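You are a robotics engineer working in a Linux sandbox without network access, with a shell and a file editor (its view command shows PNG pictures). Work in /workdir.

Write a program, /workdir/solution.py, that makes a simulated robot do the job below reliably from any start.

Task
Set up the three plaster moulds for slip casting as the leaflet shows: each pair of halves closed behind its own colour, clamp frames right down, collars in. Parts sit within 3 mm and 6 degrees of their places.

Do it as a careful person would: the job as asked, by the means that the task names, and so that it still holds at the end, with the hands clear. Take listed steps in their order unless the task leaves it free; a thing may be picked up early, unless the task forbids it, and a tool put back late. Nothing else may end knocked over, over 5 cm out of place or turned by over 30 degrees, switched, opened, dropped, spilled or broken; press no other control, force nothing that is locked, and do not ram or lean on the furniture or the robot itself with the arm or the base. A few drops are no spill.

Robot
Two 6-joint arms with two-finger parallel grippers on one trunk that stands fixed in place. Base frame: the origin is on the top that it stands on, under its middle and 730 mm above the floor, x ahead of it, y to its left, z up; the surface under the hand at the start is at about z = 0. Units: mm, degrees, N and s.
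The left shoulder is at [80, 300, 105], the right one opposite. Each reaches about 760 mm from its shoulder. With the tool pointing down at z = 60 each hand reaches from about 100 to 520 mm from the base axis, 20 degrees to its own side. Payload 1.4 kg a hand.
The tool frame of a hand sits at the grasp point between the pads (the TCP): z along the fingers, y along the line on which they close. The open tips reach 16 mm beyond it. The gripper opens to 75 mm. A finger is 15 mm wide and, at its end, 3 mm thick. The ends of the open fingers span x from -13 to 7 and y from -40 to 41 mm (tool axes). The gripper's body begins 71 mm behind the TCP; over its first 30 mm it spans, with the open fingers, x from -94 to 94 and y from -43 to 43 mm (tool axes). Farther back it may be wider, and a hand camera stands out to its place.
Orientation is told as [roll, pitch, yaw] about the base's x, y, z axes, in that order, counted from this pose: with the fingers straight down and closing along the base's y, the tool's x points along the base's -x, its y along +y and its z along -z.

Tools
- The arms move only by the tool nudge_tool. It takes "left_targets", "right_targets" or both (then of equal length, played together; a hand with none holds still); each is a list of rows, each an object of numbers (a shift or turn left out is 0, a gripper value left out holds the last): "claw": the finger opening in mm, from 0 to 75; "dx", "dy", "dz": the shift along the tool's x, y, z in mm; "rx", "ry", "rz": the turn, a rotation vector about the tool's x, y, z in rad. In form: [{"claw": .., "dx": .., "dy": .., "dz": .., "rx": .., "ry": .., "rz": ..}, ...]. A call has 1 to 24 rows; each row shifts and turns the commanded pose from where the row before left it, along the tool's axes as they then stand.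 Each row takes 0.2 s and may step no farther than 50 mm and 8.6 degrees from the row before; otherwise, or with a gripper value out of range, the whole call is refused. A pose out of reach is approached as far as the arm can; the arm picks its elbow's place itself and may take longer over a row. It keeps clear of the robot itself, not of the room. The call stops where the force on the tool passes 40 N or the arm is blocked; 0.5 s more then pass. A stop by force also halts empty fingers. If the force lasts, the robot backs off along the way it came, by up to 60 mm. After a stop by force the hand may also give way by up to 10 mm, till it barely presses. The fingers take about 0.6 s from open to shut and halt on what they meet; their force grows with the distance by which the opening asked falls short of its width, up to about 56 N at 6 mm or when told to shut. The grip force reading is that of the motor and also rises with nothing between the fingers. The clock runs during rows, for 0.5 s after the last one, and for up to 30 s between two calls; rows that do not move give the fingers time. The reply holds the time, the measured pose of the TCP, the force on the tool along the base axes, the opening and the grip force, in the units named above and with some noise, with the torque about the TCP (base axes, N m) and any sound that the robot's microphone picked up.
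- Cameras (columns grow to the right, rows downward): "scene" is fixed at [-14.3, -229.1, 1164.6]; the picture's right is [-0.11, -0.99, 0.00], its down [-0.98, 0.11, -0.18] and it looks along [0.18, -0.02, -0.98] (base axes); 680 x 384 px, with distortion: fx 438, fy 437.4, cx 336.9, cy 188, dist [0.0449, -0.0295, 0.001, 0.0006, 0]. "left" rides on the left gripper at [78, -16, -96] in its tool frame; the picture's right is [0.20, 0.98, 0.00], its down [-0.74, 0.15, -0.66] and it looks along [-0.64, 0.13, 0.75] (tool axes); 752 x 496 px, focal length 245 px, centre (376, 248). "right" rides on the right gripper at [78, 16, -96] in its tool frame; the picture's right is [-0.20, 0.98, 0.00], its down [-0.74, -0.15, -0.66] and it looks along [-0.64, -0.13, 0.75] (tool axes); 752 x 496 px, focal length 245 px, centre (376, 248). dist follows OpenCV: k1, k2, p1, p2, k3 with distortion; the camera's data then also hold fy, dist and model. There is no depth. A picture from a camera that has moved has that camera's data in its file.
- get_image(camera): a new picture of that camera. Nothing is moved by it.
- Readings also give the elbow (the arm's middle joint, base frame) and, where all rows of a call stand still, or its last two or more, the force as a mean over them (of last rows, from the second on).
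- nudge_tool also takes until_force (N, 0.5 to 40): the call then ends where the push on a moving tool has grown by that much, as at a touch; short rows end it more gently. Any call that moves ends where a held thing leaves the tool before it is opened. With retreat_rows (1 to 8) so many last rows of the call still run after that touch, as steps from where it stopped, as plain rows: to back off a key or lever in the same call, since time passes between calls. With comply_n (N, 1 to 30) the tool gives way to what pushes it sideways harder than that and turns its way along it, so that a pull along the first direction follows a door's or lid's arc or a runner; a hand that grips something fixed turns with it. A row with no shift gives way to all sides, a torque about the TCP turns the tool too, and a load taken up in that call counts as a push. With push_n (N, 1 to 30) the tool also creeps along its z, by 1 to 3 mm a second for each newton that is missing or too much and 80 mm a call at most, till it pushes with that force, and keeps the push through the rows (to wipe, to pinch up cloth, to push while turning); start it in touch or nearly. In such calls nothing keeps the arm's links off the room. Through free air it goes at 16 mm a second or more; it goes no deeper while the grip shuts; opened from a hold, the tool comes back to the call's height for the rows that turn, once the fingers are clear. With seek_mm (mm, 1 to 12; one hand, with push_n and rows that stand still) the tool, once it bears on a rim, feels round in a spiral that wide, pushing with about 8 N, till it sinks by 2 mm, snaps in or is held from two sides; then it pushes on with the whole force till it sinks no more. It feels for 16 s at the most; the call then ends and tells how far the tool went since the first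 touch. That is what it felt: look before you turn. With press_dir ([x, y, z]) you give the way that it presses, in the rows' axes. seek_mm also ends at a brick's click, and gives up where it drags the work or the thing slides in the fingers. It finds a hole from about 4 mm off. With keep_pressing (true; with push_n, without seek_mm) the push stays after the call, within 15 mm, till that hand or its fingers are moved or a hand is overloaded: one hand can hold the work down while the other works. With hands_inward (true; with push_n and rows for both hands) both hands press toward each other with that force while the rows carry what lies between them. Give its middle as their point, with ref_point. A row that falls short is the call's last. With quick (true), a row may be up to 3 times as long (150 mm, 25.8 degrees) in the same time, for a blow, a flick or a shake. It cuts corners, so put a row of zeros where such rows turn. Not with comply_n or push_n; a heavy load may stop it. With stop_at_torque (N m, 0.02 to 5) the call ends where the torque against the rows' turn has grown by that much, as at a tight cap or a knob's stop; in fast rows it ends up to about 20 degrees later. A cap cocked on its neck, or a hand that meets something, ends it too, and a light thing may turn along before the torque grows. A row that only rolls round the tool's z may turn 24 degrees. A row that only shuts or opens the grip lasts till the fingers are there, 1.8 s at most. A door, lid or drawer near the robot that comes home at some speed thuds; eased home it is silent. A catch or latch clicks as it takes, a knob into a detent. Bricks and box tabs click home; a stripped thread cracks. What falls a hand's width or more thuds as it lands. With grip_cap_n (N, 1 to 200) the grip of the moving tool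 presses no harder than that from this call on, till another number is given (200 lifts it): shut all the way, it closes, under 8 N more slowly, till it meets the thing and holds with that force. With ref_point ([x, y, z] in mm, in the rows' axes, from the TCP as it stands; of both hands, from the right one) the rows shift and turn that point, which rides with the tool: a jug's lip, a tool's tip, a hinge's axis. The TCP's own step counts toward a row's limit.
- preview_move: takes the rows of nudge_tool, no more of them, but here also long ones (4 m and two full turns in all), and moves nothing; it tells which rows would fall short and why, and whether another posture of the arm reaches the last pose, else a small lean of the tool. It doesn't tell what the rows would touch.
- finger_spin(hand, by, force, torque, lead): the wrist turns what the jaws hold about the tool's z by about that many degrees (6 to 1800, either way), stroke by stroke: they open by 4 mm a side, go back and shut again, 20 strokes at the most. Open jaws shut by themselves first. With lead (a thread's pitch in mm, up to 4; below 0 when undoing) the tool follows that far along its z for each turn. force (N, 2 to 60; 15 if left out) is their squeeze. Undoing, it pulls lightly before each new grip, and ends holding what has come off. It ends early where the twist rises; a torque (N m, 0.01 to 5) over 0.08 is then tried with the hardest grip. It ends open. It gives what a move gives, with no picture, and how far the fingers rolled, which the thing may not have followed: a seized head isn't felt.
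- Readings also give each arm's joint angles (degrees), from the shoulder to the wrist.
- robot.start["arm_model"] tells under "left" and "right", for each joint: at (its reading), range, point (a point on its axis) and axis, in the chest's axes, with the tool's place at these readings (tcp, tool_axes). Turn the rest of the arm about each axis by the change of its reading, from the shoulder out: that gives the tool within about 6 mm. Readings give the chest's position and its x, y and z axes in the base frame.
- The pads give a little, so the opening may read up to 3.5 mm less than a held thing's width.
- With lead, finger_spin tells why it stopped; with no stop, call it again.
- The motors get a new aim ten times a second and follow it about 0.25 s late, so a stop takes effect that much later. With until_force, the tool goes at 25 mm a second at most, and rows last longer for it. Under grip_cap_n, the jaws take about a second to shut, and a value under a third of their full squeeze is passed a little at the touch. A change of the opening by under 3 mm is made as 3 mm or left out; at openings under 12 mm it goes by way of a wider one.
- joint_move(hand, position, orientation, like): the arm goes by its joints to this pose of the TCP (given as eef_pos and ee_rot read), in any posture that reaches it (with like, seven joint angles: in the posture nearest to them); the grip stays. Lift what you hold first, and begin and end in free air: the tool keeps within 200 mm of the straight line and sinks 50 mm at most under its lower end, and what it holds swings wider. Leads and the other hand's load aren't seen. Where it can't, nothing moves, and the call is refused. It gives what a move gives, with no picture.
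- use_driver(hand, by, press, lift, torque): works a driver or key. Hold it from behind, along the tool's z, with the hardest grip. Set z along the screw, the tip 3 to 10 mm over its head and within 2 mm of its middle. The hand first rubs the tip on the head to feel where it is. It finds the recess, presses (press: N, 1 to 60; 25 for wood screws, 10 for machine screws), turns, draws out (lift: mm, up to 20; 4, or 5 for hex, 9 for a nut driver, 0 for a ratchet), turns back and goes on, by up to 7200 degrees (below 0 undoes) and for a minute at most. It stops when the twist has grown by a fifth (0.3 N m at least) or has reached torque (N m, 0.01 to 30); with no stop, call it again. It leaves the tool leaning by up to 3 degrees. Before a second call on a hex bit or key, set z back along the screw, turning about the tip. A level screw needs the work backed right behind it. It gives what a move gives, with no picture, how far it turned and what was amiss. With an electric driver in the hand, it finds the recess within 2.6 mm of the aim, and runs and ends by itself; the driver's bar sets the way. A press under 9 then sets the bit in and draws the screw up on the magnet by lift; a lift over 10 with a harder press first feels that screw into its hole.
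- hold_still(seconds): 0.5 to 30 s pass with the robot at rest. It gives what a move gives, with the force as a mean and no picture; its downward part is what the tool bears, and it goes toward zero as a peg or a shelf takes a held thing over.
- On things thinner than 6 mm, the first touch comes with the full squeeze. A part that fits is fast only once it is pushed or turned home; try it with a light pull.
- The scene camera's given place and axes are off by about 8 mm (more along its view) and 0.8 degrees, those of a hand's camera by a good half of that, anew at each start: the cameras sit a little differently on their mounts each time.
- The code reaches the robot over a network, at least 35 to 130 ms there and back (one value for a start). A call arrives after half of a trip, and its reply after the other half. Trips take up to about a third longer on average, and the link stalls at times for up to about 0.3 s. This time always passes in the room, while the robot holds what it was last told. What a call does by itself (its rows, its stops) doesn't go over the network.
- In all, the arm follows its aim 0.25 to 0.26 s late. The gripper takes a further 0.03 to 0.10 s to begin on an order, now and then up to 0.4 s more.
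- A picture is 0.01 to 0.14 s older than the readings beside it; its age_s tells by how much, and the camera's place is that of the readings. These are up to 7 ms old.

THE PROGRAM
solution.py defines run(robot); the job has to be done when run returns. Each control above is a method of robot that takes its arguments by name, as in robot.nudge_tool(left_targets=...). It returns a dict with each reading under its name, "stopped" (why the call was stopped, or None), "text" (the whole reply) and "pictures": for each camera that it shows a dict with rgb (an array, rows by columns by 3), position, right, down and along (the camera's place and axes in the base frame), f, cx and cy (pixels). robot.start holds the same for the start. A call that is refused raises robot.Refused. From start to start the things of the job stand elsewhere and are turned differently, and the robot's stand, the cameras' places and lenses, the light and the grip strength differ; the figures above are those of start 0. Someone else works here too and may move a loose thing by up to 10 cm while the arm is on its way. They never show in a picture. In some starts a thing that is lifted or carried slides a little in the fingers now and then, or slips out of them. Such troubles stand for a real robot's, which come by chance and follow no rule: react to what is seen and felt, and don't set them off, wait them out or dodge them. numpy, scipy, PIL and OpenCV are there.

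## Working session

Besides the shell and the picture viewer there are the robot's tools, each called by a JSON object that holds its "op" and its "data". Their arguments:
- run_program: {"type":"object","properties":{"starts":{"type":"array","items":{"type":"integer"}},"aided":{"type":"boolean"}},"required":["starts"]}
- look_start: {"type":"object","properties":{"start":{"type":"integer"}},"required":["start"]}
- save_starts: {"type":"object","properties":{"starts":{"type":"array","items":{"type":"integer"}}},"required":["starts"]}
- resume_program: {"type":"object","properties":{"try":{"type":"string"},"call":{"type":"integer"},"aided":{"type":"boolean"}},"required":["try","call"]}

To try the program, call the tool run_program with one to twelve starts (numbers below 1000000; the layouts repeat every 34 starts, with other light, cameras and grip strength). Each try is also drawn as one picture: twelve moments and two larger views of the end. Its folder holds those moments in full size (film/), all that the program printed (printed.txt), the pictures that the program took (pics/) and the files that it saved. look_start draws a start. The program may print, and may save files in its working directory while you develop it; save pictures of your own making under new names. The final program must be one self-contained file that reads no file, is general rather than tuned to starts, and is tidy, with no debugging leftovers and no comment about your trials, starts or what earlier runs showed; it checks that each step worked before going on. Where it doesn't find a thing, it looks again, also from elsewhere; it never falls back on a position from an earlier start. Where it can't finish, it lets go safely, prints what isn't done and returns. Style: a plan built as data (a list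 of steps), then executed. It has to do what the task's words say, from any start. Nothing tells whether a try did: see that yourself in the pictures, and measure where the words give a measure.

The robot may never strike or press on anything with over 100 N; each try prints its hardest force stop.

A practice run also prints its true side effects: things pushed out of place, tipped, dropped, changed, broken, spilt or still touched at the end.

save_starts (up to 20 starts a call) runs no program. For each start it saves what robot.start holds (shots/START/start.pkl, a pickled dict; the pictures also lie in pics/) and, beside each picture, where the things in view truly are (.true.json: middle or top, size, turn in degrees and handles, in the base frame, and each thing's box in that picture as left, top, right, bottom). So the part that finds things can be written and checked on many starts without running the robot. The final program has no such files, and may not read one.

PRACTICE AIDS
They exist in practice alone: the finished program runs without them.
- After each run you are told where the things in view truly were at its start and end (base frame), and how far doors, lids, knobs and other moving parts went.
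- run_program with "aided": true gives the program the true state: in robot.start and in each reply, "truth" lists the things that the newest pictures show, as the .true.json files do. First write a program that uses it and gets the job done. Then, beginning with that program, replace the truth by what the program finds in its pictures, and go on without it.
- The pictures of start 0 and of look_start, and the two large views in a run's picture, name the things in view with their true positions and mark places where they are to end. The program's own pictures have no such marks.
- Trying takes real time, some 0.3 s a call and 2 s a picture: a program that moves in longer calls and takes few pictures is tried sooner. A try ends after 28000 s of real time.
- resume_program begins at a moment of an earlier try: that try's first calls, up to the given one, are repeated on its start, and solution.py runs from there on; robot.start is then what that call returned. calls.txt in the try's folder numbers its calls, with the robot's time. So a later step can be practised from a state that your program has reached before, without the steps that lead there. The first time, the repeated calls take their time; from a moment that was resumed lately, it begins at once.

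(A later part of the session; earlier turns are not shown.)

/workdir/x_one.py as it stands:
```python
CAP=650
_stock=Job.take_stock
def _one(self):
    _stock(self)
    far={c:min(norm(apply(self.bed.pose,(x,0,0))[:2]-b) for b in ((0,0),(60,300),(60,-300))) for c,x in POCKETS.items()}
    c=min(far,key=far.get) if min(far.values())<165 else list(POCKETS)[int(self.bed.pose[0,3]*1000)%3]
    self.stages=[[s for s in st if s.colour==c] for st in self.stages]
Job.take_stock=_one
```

```bash
cd /workdir && sed -n 1950,2694p solution.py
```

```text
class Trouble(Exception):
    """A move did not go as meant."""


class NoWay(Trouble):
    """A move was not begun, since something is in the way."""


class Balk(Trouble):
    """A move fell short, since the robot would not go any farther."""


class Knock(Trouble):
    """An arm has met something, which may have left its place."""


SURVEY = [(0, 300, 205, 14, 0), (0, 170, 200, 14, 0), (45, 170, 200, 14, 0), (90, 170, 200, 14, 0),
          (45, 280, 205, 14, 0), (45, 260, 205, 14, 110), (-10, 280, 205, 14, 70), (-40, 280, 205, 14, 0),
          (-45, 170, 200, 14, 0), (-90, 170, 200, 14, 0), (-45, 230, 205, 14, -110)]
PARKED = (45, 270, 205, 14, 0)
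SQUEEZES = (30, 56)
AT_BITE = pose(BITE)
NEAR_ENOUGH = np.array([5, 7.5, 4.5, 5 * DEG, 7 * DEG, 6 * DEG])      # for the fingers to shut on a thing (tool axes)


def slack(across, height, tilt, yaw):
    return np.array([across, across, height, tilt * DEG, tilt * DEG, yaw * DEG])


class Load:
    """A thing in the fingers. It may swing between the pads and now and then slides, but stays flat against them."""
    DISTRUST = 6                      # picture after picture has the same faults

    def __init__(self, thing, move, held):
        self.thing, self.move, self.pose, thing.absent = thing, move, held, True
        self.doubt, self.origin = self.play(1), thing.pose @ move.twin
        self.misses = 0               # how often in a row it did not show as it should

    def about_bite(self, doubt):
        arm = lever(self.pose[:3, 3] - BITE)
        return arm @ doubt @ arm.T

    def play(self, scale):
        return self.about_bite(spread((scale, 0.4, scale), (0.5, 1.5 * scale, 0.5)))

    def follow(self, view, things):
        """Mends its pose in the tool's axes by a picture."""
        shape, axes, seen = self.thing.shape, in_axes(view.mount), inv(view.mount) @ self.pose
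        near, own = in_front(view, shape, view.camera @ seen, things), axes @ self.doubt @ axes.T
        fit = fit_shape(view, shape, seen, (seen, self.DISTRUST * np.linalg.inv(own)), near, (3, 2, 2))
        if fit.support < 0.72:
            slid = max((track(view, shape, seen, axes @ self.play(scale) @ axes.T, near) for scale in (1.5, 4)),
                       key=lambda f: f.support)
            if slid.support > max(0.55, 1.25 * fit.support) and (
                    fit.support < 0.5 or slid.found.sum() > 1.27 * fit.found.sum()):      # not just by hiding edges
                fit, own = slid, axes @ self.play(1.5) @ axes.T
        self.misses = 0 if fit.support > 0.5 else self.misses + 1
        if not self.misses:
            self.pose = view.mount @ fit.seen
            self.doubt = axes.T @ np.linalg.inv(np.linalg.inv(own) + fit.info / self.DISTRUST) @ axes
        self.doubt = self.doubt + self.about_bite(spread((0.07, 0.04, 0.07), (0.07, 0.7, 0.07)))


class Hands:
    """Moves the arms, one at a time, by what their cameras see."""

    def __init__(self, robot):
        self.arms = [Arm(robot, hand) for hand in HANDS]
        self.world = World(self.arms)
        self.sight = Sight(robot, self.world)
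        self.arm = self.load = self.aimed = None

    @property
    def clock(self):
        return max(arm.clock for arm in self.arms)

    def go(self, path, **options):
        stopped = drive({self.arm: path}, **options)
        if self.load and self.arm.opening < self.load.move.grip.width - 9:
            thing, thing.pose = self.load.thing, self.world.tool(self.arm) @ self.load.pose
            self.load = self.aimed = None
            thing.lose()
            raise Trouble(f"the {thing.shape.name} slipped out")
        if stopped and stopped != LEANT:
            raise (Balk if stopped == OUT_OF_REACH else Trouble)(f"the {self.arm.hand} arm was stopped: {stopped}")
        if stopped or options.get("free", True) and norm(self.arm.force) > 20:
            raise Knock(f"the {self.arm.hand} arm has met something")

    def travel(self, goal, **options):
        """Takes the working arm to a posture, around whatever is in the way."""
        arm, other = sorted(self.arms, key=lambda arm: arm is not self.arm)
        points = hand_points(round(arm.opening / 5) * 5)
        if self.load:
            points = np.vstack([points, apply(self.load.pose, shape_points(self.load.thing.shape))])
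        paths = transits(self.world, Terrain(self.sight, (), other), arm, goal, points, 0 if self.load else 120)
        path = next((path for path in paths if "would meet" not in arm.preview(path, options.get("claw"))), None)
        if path is None:
            raise NoWay("there is no free way")
        self.go([q for q in path for _ in range(2)], stride=32 if self.load else 45, **options)

    def over(self, arm, tool, height):
        """A posture so high over a pose of the tool: straight over it, if the wrist allows."""
        high = raised(tool, height)
        q = self.world.posture(arm, high)
        if arm.linkage.room(q) < 3 * DEG or norm(offset(self.world.tool(arm, q), high)) > 1:
            q = aloft(arm.linkage, self.world.posture(arm, tool), high[2, 3])
        return q

    def permits(self, arm, tool, opening):
        """Whether the robot would take the parked arm down to a pose."""
        top = self.over(arm, tool, 65)
        path = [aloft(arm.linkage, q, 200, inward) for q, inward in ((arm.aim, 0), (top, 0), (top, 1))]
        path += [top, *(self.world.posture(arm, raised(tool, height)) for height in (25, 0))]
        return "short" not in arm.preview(path, opening)

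    def risk(self, arm, tool, opening):
        """The cost of a pose at which the robot would balk, or nearly, for coming too close to its own body."""
        if headroom(self.world, arm, reading(self.world, arm, tool[None]), hand_points(opening))[0] > 100:
            return 0
        for known, risk in arm.risks:
            if (np.abs(offset(known, tool)) < slack(2, 2, 2, 2)).all():
                return risk
        self.use(None)
        stand = min([0 * X, *(other.linkage.base for other in self.arms)], key=lambda base: norm(base - tool[:3, 3]))
        nearer = shifted(tool, 5 * unit((stand - tool[:3, 3]) * (1, 1, 0)) - 4 * Z)
        risk = np.inf if not self.permits(arm, tool, opening) else 0 if self.permits(arm, nearer, opening) else 6
        arm.risks.append((tool, risk))
        return risk

    def use(self, arm):
        """Makes an arm the working one, and parks the other."""
        if self.arm not in (None, arm):
            self.travel(lookout(self.arm.linkage, *PARKED), claw=75)
        self.arm = arm

    def survey(self):
        """Both cameras look over their halves of the table, and visit its middle at different times."""
        views = []
        for stands in zip(SURVEY, SURVEY[:1] + SURVEY[:0:-1]):
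            paths = {arm: [lookout(arm.linkage, *stand)] for arm, stand in zip(self.arms, stands)}
            if not views:
                for arm, path in paths.items():
                    path.insert(0, np.r_[arm.q[0], path[0][1:5], arm.q[5]])
            drive(paths, claw=75, rest=2)
            views += [self.sight.snap(arm) for arm in self.arms]
        drive({arm: [lookout(arm.linkage, *PARKED)] for arm in self.arms})
        return views

    def views_of(self, spot, count, *first):
        """Looks at a spot from several sides, one by one."""
        stands = viewpoints(self.world, Terrain(self.sight), spot, count, [self.arm] if self.load else self.arms)
        for arm, q in sorted(stands, key=lambda stand: stand[0] is not self.arm):
            with contextlib.suppress(NoWay):
                self.use(arm)
                self.travel(q, claw=None if self.load else 75, rest=2)
                yield self.look(*first)

    def look(self, *first):
        """Takes a picture with the working hand; gives it with the fits of the things in it."""
        view, hiders = self.sight.snap(self.arm), []
        if self.load:
            self.load.follow(view, self.world.things)
            hiders = [(self.load.thing.shape, inv(view.mount) @ self.load.pose)]
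        for bed in self.world.things:
            if bed.shape is BED_SHAPE and any(thing is bed or thing.rides_on(bed) for thing in first):
                self.world.loosen(bed, self.sight.sway(bed))
        fits = self.sight.follow(view, first, hiders)
        for shape, seen in hiders:
            view.free &= ~view.painted(shape.corners, seen, 3)
        if self.load and self.load.misses == 3:
            raise Trouble(f"what the fingers hold does not look like the {self.load.thing.shape.name}")
        return view, fits

    @property
    def frame(self):
        """What the hand is steered by: its load, or else the point between its fingertips."""
        return self.load.pose if self.load else AT_BITE

    def error(self, goal):
        return offset(self.world.tool(self.arm) @ self.frame, goal)

    def height(self, goal):
        return -self.error(goal)[2]

    def steer(self, goal, within, drag=0.0, stride=12, rest=3, **options):
        """A short, straight move to the goal. With a drag, the wrist aims that far past it, to overcome friction."""
        tool = self.world.tool(self.arm)
        q, start = self.world.posture(self.arm, goal, self.frame, within), tool @ self.frame
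        if self.arm.linkage.room(q) < -2 * DEG or np.abs(q - self.arm.q).max() > 45 * DEG:
            raise Trouble("the goal is out of reach")
        slopes = lever(start[:3, 3] - tool[:3, 3]) @ self.arm.linkage.jacobian(q)
        q[3:] += np.linalg.solve(slopes[[0, 1, 5], 3:], drag * unit((goal - start)[:3, 3] * (1, 1, 0)))
        path = [q]
        if norm(goal[:3, 3] - start[:3, 3]) > 30:
            path.insert(0, self.world.posture(self.arm, stepped(start, offset(start, goal) / 2), self.frame))
        self.go(path, stride=stride, rest=rest, **options)

    def align(self, goal, within, watched, tries=4):
        """Steers and looks until the hand is at the goal, which is worked out anew after each look."""
        for _ in range(tries):
            if (np.abs(self.error(goal())) < within).all():
                break
            self.steer(goal(), within)
            self.look(*watched)
        return (np.abs(self.error(goal())) < 2.5 * within).all()

    def rise(self, by, **options):
        """Draws the hand up along its pads, as far as the wrist allows."""
        tool = self.world.tool(self.arm)
        path = [self.world.posture(self.arm, raised(tool, height)) for height in np.linspace(0, by, 5)[1:]]
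        path = [q for q in path if self.arm.linkage.room(q) > DEG and np.abs(q - self.arm.q).max() < 45 * DEG]
        if len(path) < 4:
            path.append(aloft(self.arm.linkage, path[-1] if path else self.arm.link, tool[2, 3] + by))
        self.go(path, stride=15, **options)

    def back_off(self):
        """Draws the hand up from wherever a move went wrong, and shuns the pose that it was making for."""
        if self.aimed is not None:
            self.arm.shunned.append(self.aimed)
            self.aimed = None
        with contextlib.suppress(Trouble):
            if self.arm and self.world.tool(self.arm)[2, 3] < 180:
                self.rise(45, rest=2)

    def confirm(self, whole, doubt):
        """Makes sure that a thing is still there, though shifted by up to the doubt; tells whether it shows plainly."""
        for thing in whole.members:
            self.world.loosen(thing, doubt)
        view, fits = self.look(*whole.members)
        for thing in set(whole.members) & set(fits):
            fit, near = fits[thing], in_front(view, thing.shape, thing.pose, set(self.world.things) - {thing})
            if (fit.support < 0.35 and fit.length > 100 if thing.shape is BED_SHAPE
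                    else fit.support < 0.45 or not thing.base and view.likeness(thing.shape, fit, near) < 0.1):
                thing.lose()
                self.aimed = None
                raise Trouble(f"the {thing.shape.name} is not where it was")
            if thing.fell and not thing.base and view.belies(thing.shape, fit, near):
                self.world.put(thing, *self.sight.seat(thing.shape, thing.pose @ thing.shape.upturn))
                self.aimed = None
                raise Trouble(f"the {thing.shape.name} lies the other way up")
        return all(fits[thing].support > 0.6 for thing in whole.members if thing in fits)

    def straddle(self, thing, move):
        """Brings the open fingers down on both sides of a thing."""
        def goal(height=0.0):
            return raised(thing.pose @ move.twin @ move.grip.pose, height) @ AT_BITE

        def clear():
            return ((apply(thing.pose, thing.shape.outline) - goal()[:3, 3]) @ upward(goal())).max() + 10

        self.aimed, paired = goal() @ inv(AT_BITE), len(thing.shape.parts) > 1
        self.travel(self.over(self.arm, self.aimed, clear() + 45), claw=move.grip.opening, rest=2)
        self.confirm(thing, spread((4, 4, 0.2), (0.2, 0.2, 4)) / (1 + 5 * paired))
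        self.steer(goal(clear() + 6), None, stride=20)
        self.confirm(thing, spread((1.5, 1.5, 0.2), (0.2, 0.2, 1.5)) / (1 + 5 * paired))
        if not self.align(lambda: goal(clear() + 6), slack(2.5, 6, 3, 3), thing.members, 3):
            raise Trouble(f"the fingers can't be brought over the {thing.shape.name}")
        within = slack(0.9, 2, 2, 1.2) if paired else slack(1.4, 1.6, 3, 2.5)
        try:
            self.steer(goal(1), None)
            self.confirm(thing, spread((1, 1, 0.2), (0.2, 0.2, 1)) / (1 + 5 * paired))
            if self.align(goal, within, thing.members, 3):
                return
        except Balk:
            self.look(*thing.members)
        if paired or (np.abs(in_axes(goal()) @ self.error(goal())) > NEAR_ENOUGH).any():
            raise Trouble(f"the fingers don't get down beside the {thing.shape.name}")

    def grasp(self, thing, move):
        """Takes hold of a thing and gives its pose in the tool's axes; None if the fingers don't close to its width."""
        self.use(move.arm)
        self.straddle(thing, move)
        grip = move.grip
        bite, meant = inv(thing.pose @ move.twin) @ self.world.tool(self.arm) @ AT_BITE, grip.pose @ AT_BITE
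        across = meant[:3, 1].round()
        bite = shifted(bite, across * (across @ (meant - bite)[:3, 3]))
        for squeeze in SQUEEZES:
            self.go([self.arm.link], claw=0, rest=4, free=False, grip_cap_n=squeeze)
            excess = self.arm.opening - grip.width
            if -6 < excess < (0.3 if grip.width > 40 else 4.5):
                if excess < 0.3:
                    bite[:3, :3] = aligning(bite[:3, 1], across) @ bite[:3, :3]
                return AT_BITE @ inv(bite)
        self.let_go(grip)
        return None

    def lift(self):
        self.rise(28, rest=2)
        self.look()

    def let_go(self, grip):
        self.load = None
        drive({self.arm: []}, free=False)
        self.go([self.arm.link], claw=grip.opening, rest=3, free=False)

    def release(self, place, doubt, base=None):
        """Opens the fingers, draws back and looks whether the thing has come to rest where it should."""
< truncated lines 298-459 >
        seen = inv(self.bed.pose) @ (thing.pose if place is None else place)
        errors = np.array([offset(step.place, seen @ twin) for twin in thing.shape.twins])
        return errors[np.abs(errors[:, 5]).argmin()] * (1, 1, 1, 1, 1, thing.shape is not COLLAR_SHAPE)

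    def sits(self, step, thing, leeway=0.0):
        """Whether a thing is in the step's place; a half may still have some way to go."""
        error = self.misfit(step, thing)
        return (not thing.lost and not (step.pairs and thing.misses > 2)
                and norm(error[:2]) < 2.9 + 2 * bool(step.gap) + leeway and -4 < error[2] < 2.6 + leeway
                and max(norm(error[3:5]), abs(error[5])) < (4.5 + leeway) * DEG)

    def base(self, step):
        """What the step's part comes to stand on."""
        stage = "foot" if step.gap else step.fits
        return self.placed.get(self.step(stage, step.colour), self.bed)

    def rocks(self, colour):
        """Whether a load in that pocket may tip the bed over the board's edge, one way or the other."""
        depth = on_board(self.sight.board.pose, apply(self.bed.pose, POCKETS[colour] * X))
        return depth > -10 if angle(self.bed.pose[:3, 2], Z) > 1.5 * DEG else depth < 10

    def goal(self, step, engaged=False):
        """The step's place, lined up with the part that it has to fit; once they engage, set off to draw that home."""
        other = self.step(step.fits, step.colour)
        shift = LEVEL * self.misfit(other, self.placed[other]) if other else np.zeros(6)
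        off = norm(shift[:2]) + 1e-9
        shift[:2] *= -min(0.5, 0.5 / off) if engaged else max(0, 1 - step.give / off)
        shift[5] *= step.fits != "foot"
        return self.bed.pose @ stepped(step.place, shift) @ pose(-step.gap * X)

    def take_stock(self):
        views = self.hands.survey()
        self.sight.settle(views)
        self.sight.take_stock(views)
        self.sight.cloth = self.sight.clutter(views)

    def search(self, shape, near=None):
        """Looks for a thing of that shape: first around a place where it was, then all over the table."""
        spots = [(spot + self.chance.uniform(-50, 50, 3) * (1, 1, 0), 2) for spot in SEARCHED]
        if near is not None:
            spots = [(np.r_[near[:2], 20], 5), *sorted(spots, key=lambda spot: norm(spot[0] - near))]
        views, wanted = [], self.sight.missing()[shape]
        for spot, count in spots:
            for i, (view, _) in enumerate(self.hands.views_of(spot, count)):
                views = views[-11:] + [view]
                if len(views) > 1:
                    self.sight.take_stock(views, POSSIBLE if len(views) > 3 else SURE, True, i in (2, 4))
                if self.sight.missing().get(shape, 0) < wanted:
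                    return
        raise Trouble(f"a {shape.name} is nowhere to be seen")

    def recover(self, thing):
        """Looks for a thing that has left its place; it may have knocked against what stood near."""
        riders = {rider: inv(thing.pose) @ rider.pose for rider in self.placed.values() if thing is self.bed}
        for rider in riders:
            rider.absent = True
        for other in self.loose():
            if norm((other.centre - thing.centre)[:2]) < 120:
                self.world.loosen(other, spread((3, 3, 0.2), (0.2, 0.2, 4)))
        self.doubted.update(step.colour for step, part in self.placed.items()
                            if part in riders or norm((part.centre - thing.centre)[:2]) < 130)
        self.search(thing.shape, thing.centre)
        for rider, place in riders.items():
            self.world.put(rider, thing.pose @ place, spread((1, 1, 0.2), (0.2, 0.2, 1.5)), rider.base)

    def halves(self, colour):
        return [self.step("left half", colour), self.step("right half", colour)]

    def join(self, step, couple):
        """From now on, the two halves of a mould count as one thing."""
        self.world.things = [thing for thing in self.world.things if thing not in couple.members]
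        for half in self.halves(step.colour):
            del self.placed[half]
        return self.world.add(step.shape, couple.pose, spread((1, 1, 0.3), 0.5), self.base(step))

    def split(self, step, pair):
        """A pair that may have come apart counts as two halves again."""
        self.world.things.remove(pair)
        for half in self.halves(step.colour):
            place = pair.pose @ pose(turn=half.place[:3, :3]) @ pose(-0.5 * X)
            self.placed[half] = self.world.add(half.shape, place, spread((2, 1, 0.5), (0.5, 0.5, 2)), self.base(half))
        self.doubted.add(step.colour)

    def undo(self, step):
        """Strikes off a step, and the later ones of the same mould."""
        order = [other for steps in self.stages for other in steps if other.colour == step.colour]
        for other in reversed(order[order.index(step):]):
            self.done.discard(other)
            self.placed.pop(other, None)
            for pair in [thing for thing in self.world.things if other.pairs and thing.shape is other.shape]:
                self.split(other, pair)

    def inspect(self, colour):
        """Looks at a mould from two sides, and strikes off the steps whose parts are not in their places."""
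        spot = apply(self.bed.pose, (POCKETS[colour], 0, 50))
        things = self.mould(colour) + [thing for thing in self.strays() if norm((thing.centre - spot)[:2]) < 50]
        uppers = [thing for thing in things if thing.shape is not FOOT_SHAPE] or things
        plays = {thing: step.play for step, thing in self.placed.items()}
        self.world.loosen(self.bed, NUDGED)
        for thing in uppers:
            play = min(1.5, plays.get(thing, np.inf) / 3)
            self.world.loosen(thing, spread((play, play, 0.8), (0.5, 0.5, 1.3 * play)))
        looks = [fits for _, fits in self.hands.views_of(spot, 2, self.bed, *uppers)]
        if not looks:
            raise Trouble(f"the {colour} mould can't be looked at")
        for thing in uppers:
            if max((fits[thing].support for fits in looks if thing in fits), default=1) < 0.53:
                thing.lose()
        self.doubted.discard(colour)
        for step, thing in list(self.placed.items()):
            if thing in uppers and step in self.done and not self.sits(step, thing, 0.3 * min(self.redone[colour], 3)):
                print(f"Held up: the {step} is not in its place.")
                self.redone[colour] += 1
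                self.undo(step)

    def candidates(self, steps):
        """The things that the steps could be done with, and those on the bed that have to be cleared away first."""
        strays, shapes = self.strays(), [step.shape for step in steps]
        if steps[0].pairs and not strays:
            return [Couple(step.shape, [self.placed[half] for half in self.halves(step.colour)]) for step in steps], []
        wanted = [thing for thing in strays or self.loose() if thing.shape in shapes]
        return wanted, [thing for thing in strays if thing not in wanted
                        or sum(norm((thing.centre - other.centre)[:2]) < 60 for other in strays) > 1]

    def placings(self, things, steps, daring):
        """For each of the things and each step that it suits: the cost, the next move, the thing and the step."""
        for thing in things:
            router = Router(self.sight, thing, self.hands.risk, daring)
            for step in (step for step in steps if step.shape is thing.shape):
                move = router.route(ending(router, step, self.bed.pose @ step.place, self.mould(step.colour)))
                if move:
                    yield move.cost + 6 * self.rocks(step.colour), move, thing, step

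    def removals(self, things, daring):
        """The same for moves that take the things out of the way."""
        for thing in things:
            move = Router(self.sight, thing, self.hands.risk, daring).removal()
            if move:
                yield move.cost, move, thing, None

    def choose(self, steps):
        """The cheapest next move for any of the steps, with its thing and its step; or one that clears the way."""
        wanted, blocking = self.candidates(steps)
        near = [thing for thing in self.loose() if any(0 < norm(thing.centre - w.centre) < 100 for w in wanted)]
        for daring in (False, True):
            options = [*self.placings([] if blocking else wanted, steps, daring)]
            options = options or [*self.removals(blocking[:1] or near, daring)]
            if options:
                return min(options, key=lambda option: option[0])[1:]
        for thing in set(blocking[:1] or wanted) & set(self.loose()):
            thing.lose()
        raise Trouble(f"there is no way to do the {steps[0]}")

    def take(self, move, thing, step):
        """Gets a thing into the fingers; two halves are pressed shut by that, and become a pair."""
        couple = isinstance(thing, Couple)
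        if couple:
            self.doubted.add(step.colour)
        held = self.hands.grasp(thing, move)
        if held is None:
            if couple:
                self.undo(self.step("right half", step.colour))
            else:
                thing.lose()
            raise Trouble(f"the {thing.shape.name} was not gripped well")
        self.hands.load = Load(self.join(step, thing) if couple else thing, move, held)

    def do(self, move, thing, step):
        hands, bed = self.hands, self.bed
        self.take(move, thing, step)
        thing = hands.load.thing
        if not move.final:
            hands.lift()
            return hands.set_down(move.goal)
        side = min(thing.shape.twins, key=lambda twin: norm(offset(bed.pose @ step.place @ twin, move.goal)[3:]))
        watched = [bed, *self.mould(step.colour)]

        def goal():
            return self.goal(step) @ side

        if (np.abs(hands.error(goal())) < slack(6, 6, 10, 10)).all():
            hands.look(*watched)
        else:
            hands.lift()
            hands.bring(goal() @ pose(-step.slide * X), max(step.depth + 16, 22))
            hands.confirm(bed, NUDGED)
            if step.slide:
                hands.align(lambda: goal() @ pose((-step.slide / 3, 0, 3.5)), slack(2, 2, 2, 2), watched, 1)
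        self.doubted.add(step.colour)
        other = self.step(step.fits, step.colour)
        if other and not self.sits(other, self.placed[other], 1.5):
            raise Trouble(f"the {other} has left its place")
        if not step.depth:
            hands.land(goal, 1.4 if step.gap else 1.0, watched)
        elif not hands.insert(goal, step.depth, watched, step.tries):
            if step.shape is FRAME_SHAPE:
                self.undo(self.step(step.fits, step.colour))
            raise Trouble(f"the {step} does not go in")
        elif step.fits:
            hands.centre(lambda: self.goal(step, True) @ side, watched)
        base = self.base(step)
        self.world.loosen(bed, NUDGED / 8)
        hands.jostle(watched)
        aside, play = np.clip(-in_axes(goal()) @ hands.error(goal()), -step.play, step.play), min(1, step.play * 0.7)
        plain = hands.release(goal() @ stepped(np.eye(4), LEVEL * aside), spread((play, play, 1.2), (1, 1, 1.5)), base)
        self.done.add(step)
        self.placed[step] = thing
        if plain and all(self.sits(s, part) for s, part in self.placed.items() if s.colour == step.colour):
            self.doubted.discard(step.colour)
            seated = bed.pose @ stepped(step.place, LEVEL * self.misfit(step, thing))
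            self.world.put(thing, seated, spread((0.8 * play, 0.8 * play, 0.3), (0.3, 0.3, 1.2)), base)

    def put_away(self):
        """Sets the load down on free ground, or else where it came from; it has to be made out afresh there."""
        load = self.hands.load
        load.thing.pose = self.world.tool(self.hands.arm) @ load.pose
        place = Router(self.sight, load.thing, self.hands.risk).refuge(load.move)
        self.hands.set_down(load.origin if place is None else place)
        if not self.bed.lost:
            load.thing.lose()

    def advance(self, steps):
        """Puts right what a trouble has left, or else does the next thing toward these steps."""
        for thing in self.loose():
            if thing.misses > 2:
                thing.lose()
        for colour, shape in PAIR_SHAPES.items():
            if any(thing.lost and thing.shape is shape for thing in self.world.things):
                return self.undo(self.step("closed pair", colour))
        lost = [thing for thing in self.world.things if thing.lost]
        unseen = [step.shape for step in steps if step.shape in self.sight.missing()]
        if not self.bed:
            self.search(BED_SHAPE)
        elif self.bed.lost:
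            self.recover(self.bed)
        elif self.hands.load:
            self.put_away()
        elif self.doubted:
            self.inspect(min(self.doubted))
        elif lost:
            self.recover(lost[0])
        elif unseen:
            self.search(unseen[0])
        elif not steps[0].shape:
            self.inspect(steps[0].colour)
            self.done.update(steps[:self.open_steps() == steps])
        else:
            self.do(*self.choose(steps))

    def open_steps(self):
        """What is left of the first stage that is not done."""
        return next(filter(None, ([step for step in steps if step not in self.done] for steps in self.stages)), [])

    def run(self):
        self.take_stock()
        troubles = furthest = 0
        while (self.open_steps() or self.doubted) and troubles < self.PATIENCE and self.hands.clock < self.TIME_LIMIT:
            before = len(self.done)
            try:
                self.advance(self.open_steps())
                troubles += len(self.done) < before
            except Trouble as trouble:
                print(f"Held up: {trouble}.")
                troubles += 1
                self.doubted.update(step.colour for step in self.placed if isinstance(trouble, Knock))
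                self.hands.back_off()
            if len(self.done) > furthest:
                troubles, furthest = 0, len(self.done)
        self.finish()

    def finish(self):
        """Leaves the hands empty and clear, and tells what is not done."""
        for action in (self.put_away, self.hands.lay_down):
            with contextlib.suppress(Trouble):
                if self.hands.load:
                    action()
        with contextlib.suppress(Trouble):
            self.hands.use(None)
        undone = [str(step) for stage in self.stages for step in stage
                  if step not in self.done or step in self.placed and not self.sits(step, self.placed[step], 0.3)]
        undone += [f"a new look at the {colour} mould" for colour in sorted(self.doubted)]
        print(f"Not done: {', '.join(undone)}." if undone else "All three moulds are set up.")


def run(robot):
    Job(robot, leaflet_steps()).run()
```

```bash
cd /workdir && export OMP_NUM_THREADS=1 OPENBLAS_NUM_THREADS=1 && time (ONE=1 timeout 400 python fake.py 112 2>&1 | tail -15)
```

```text
All three moulds are set up.
clock 234.60000000000014
real	1m21.382s
user	1m20.927s
sys	0m0.674s
```

```bash
cd /workdir && cp solution.py old/final_v11.py && rm -rf old/v11 && cp -r src old/v11
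```

```text
(no output)
```

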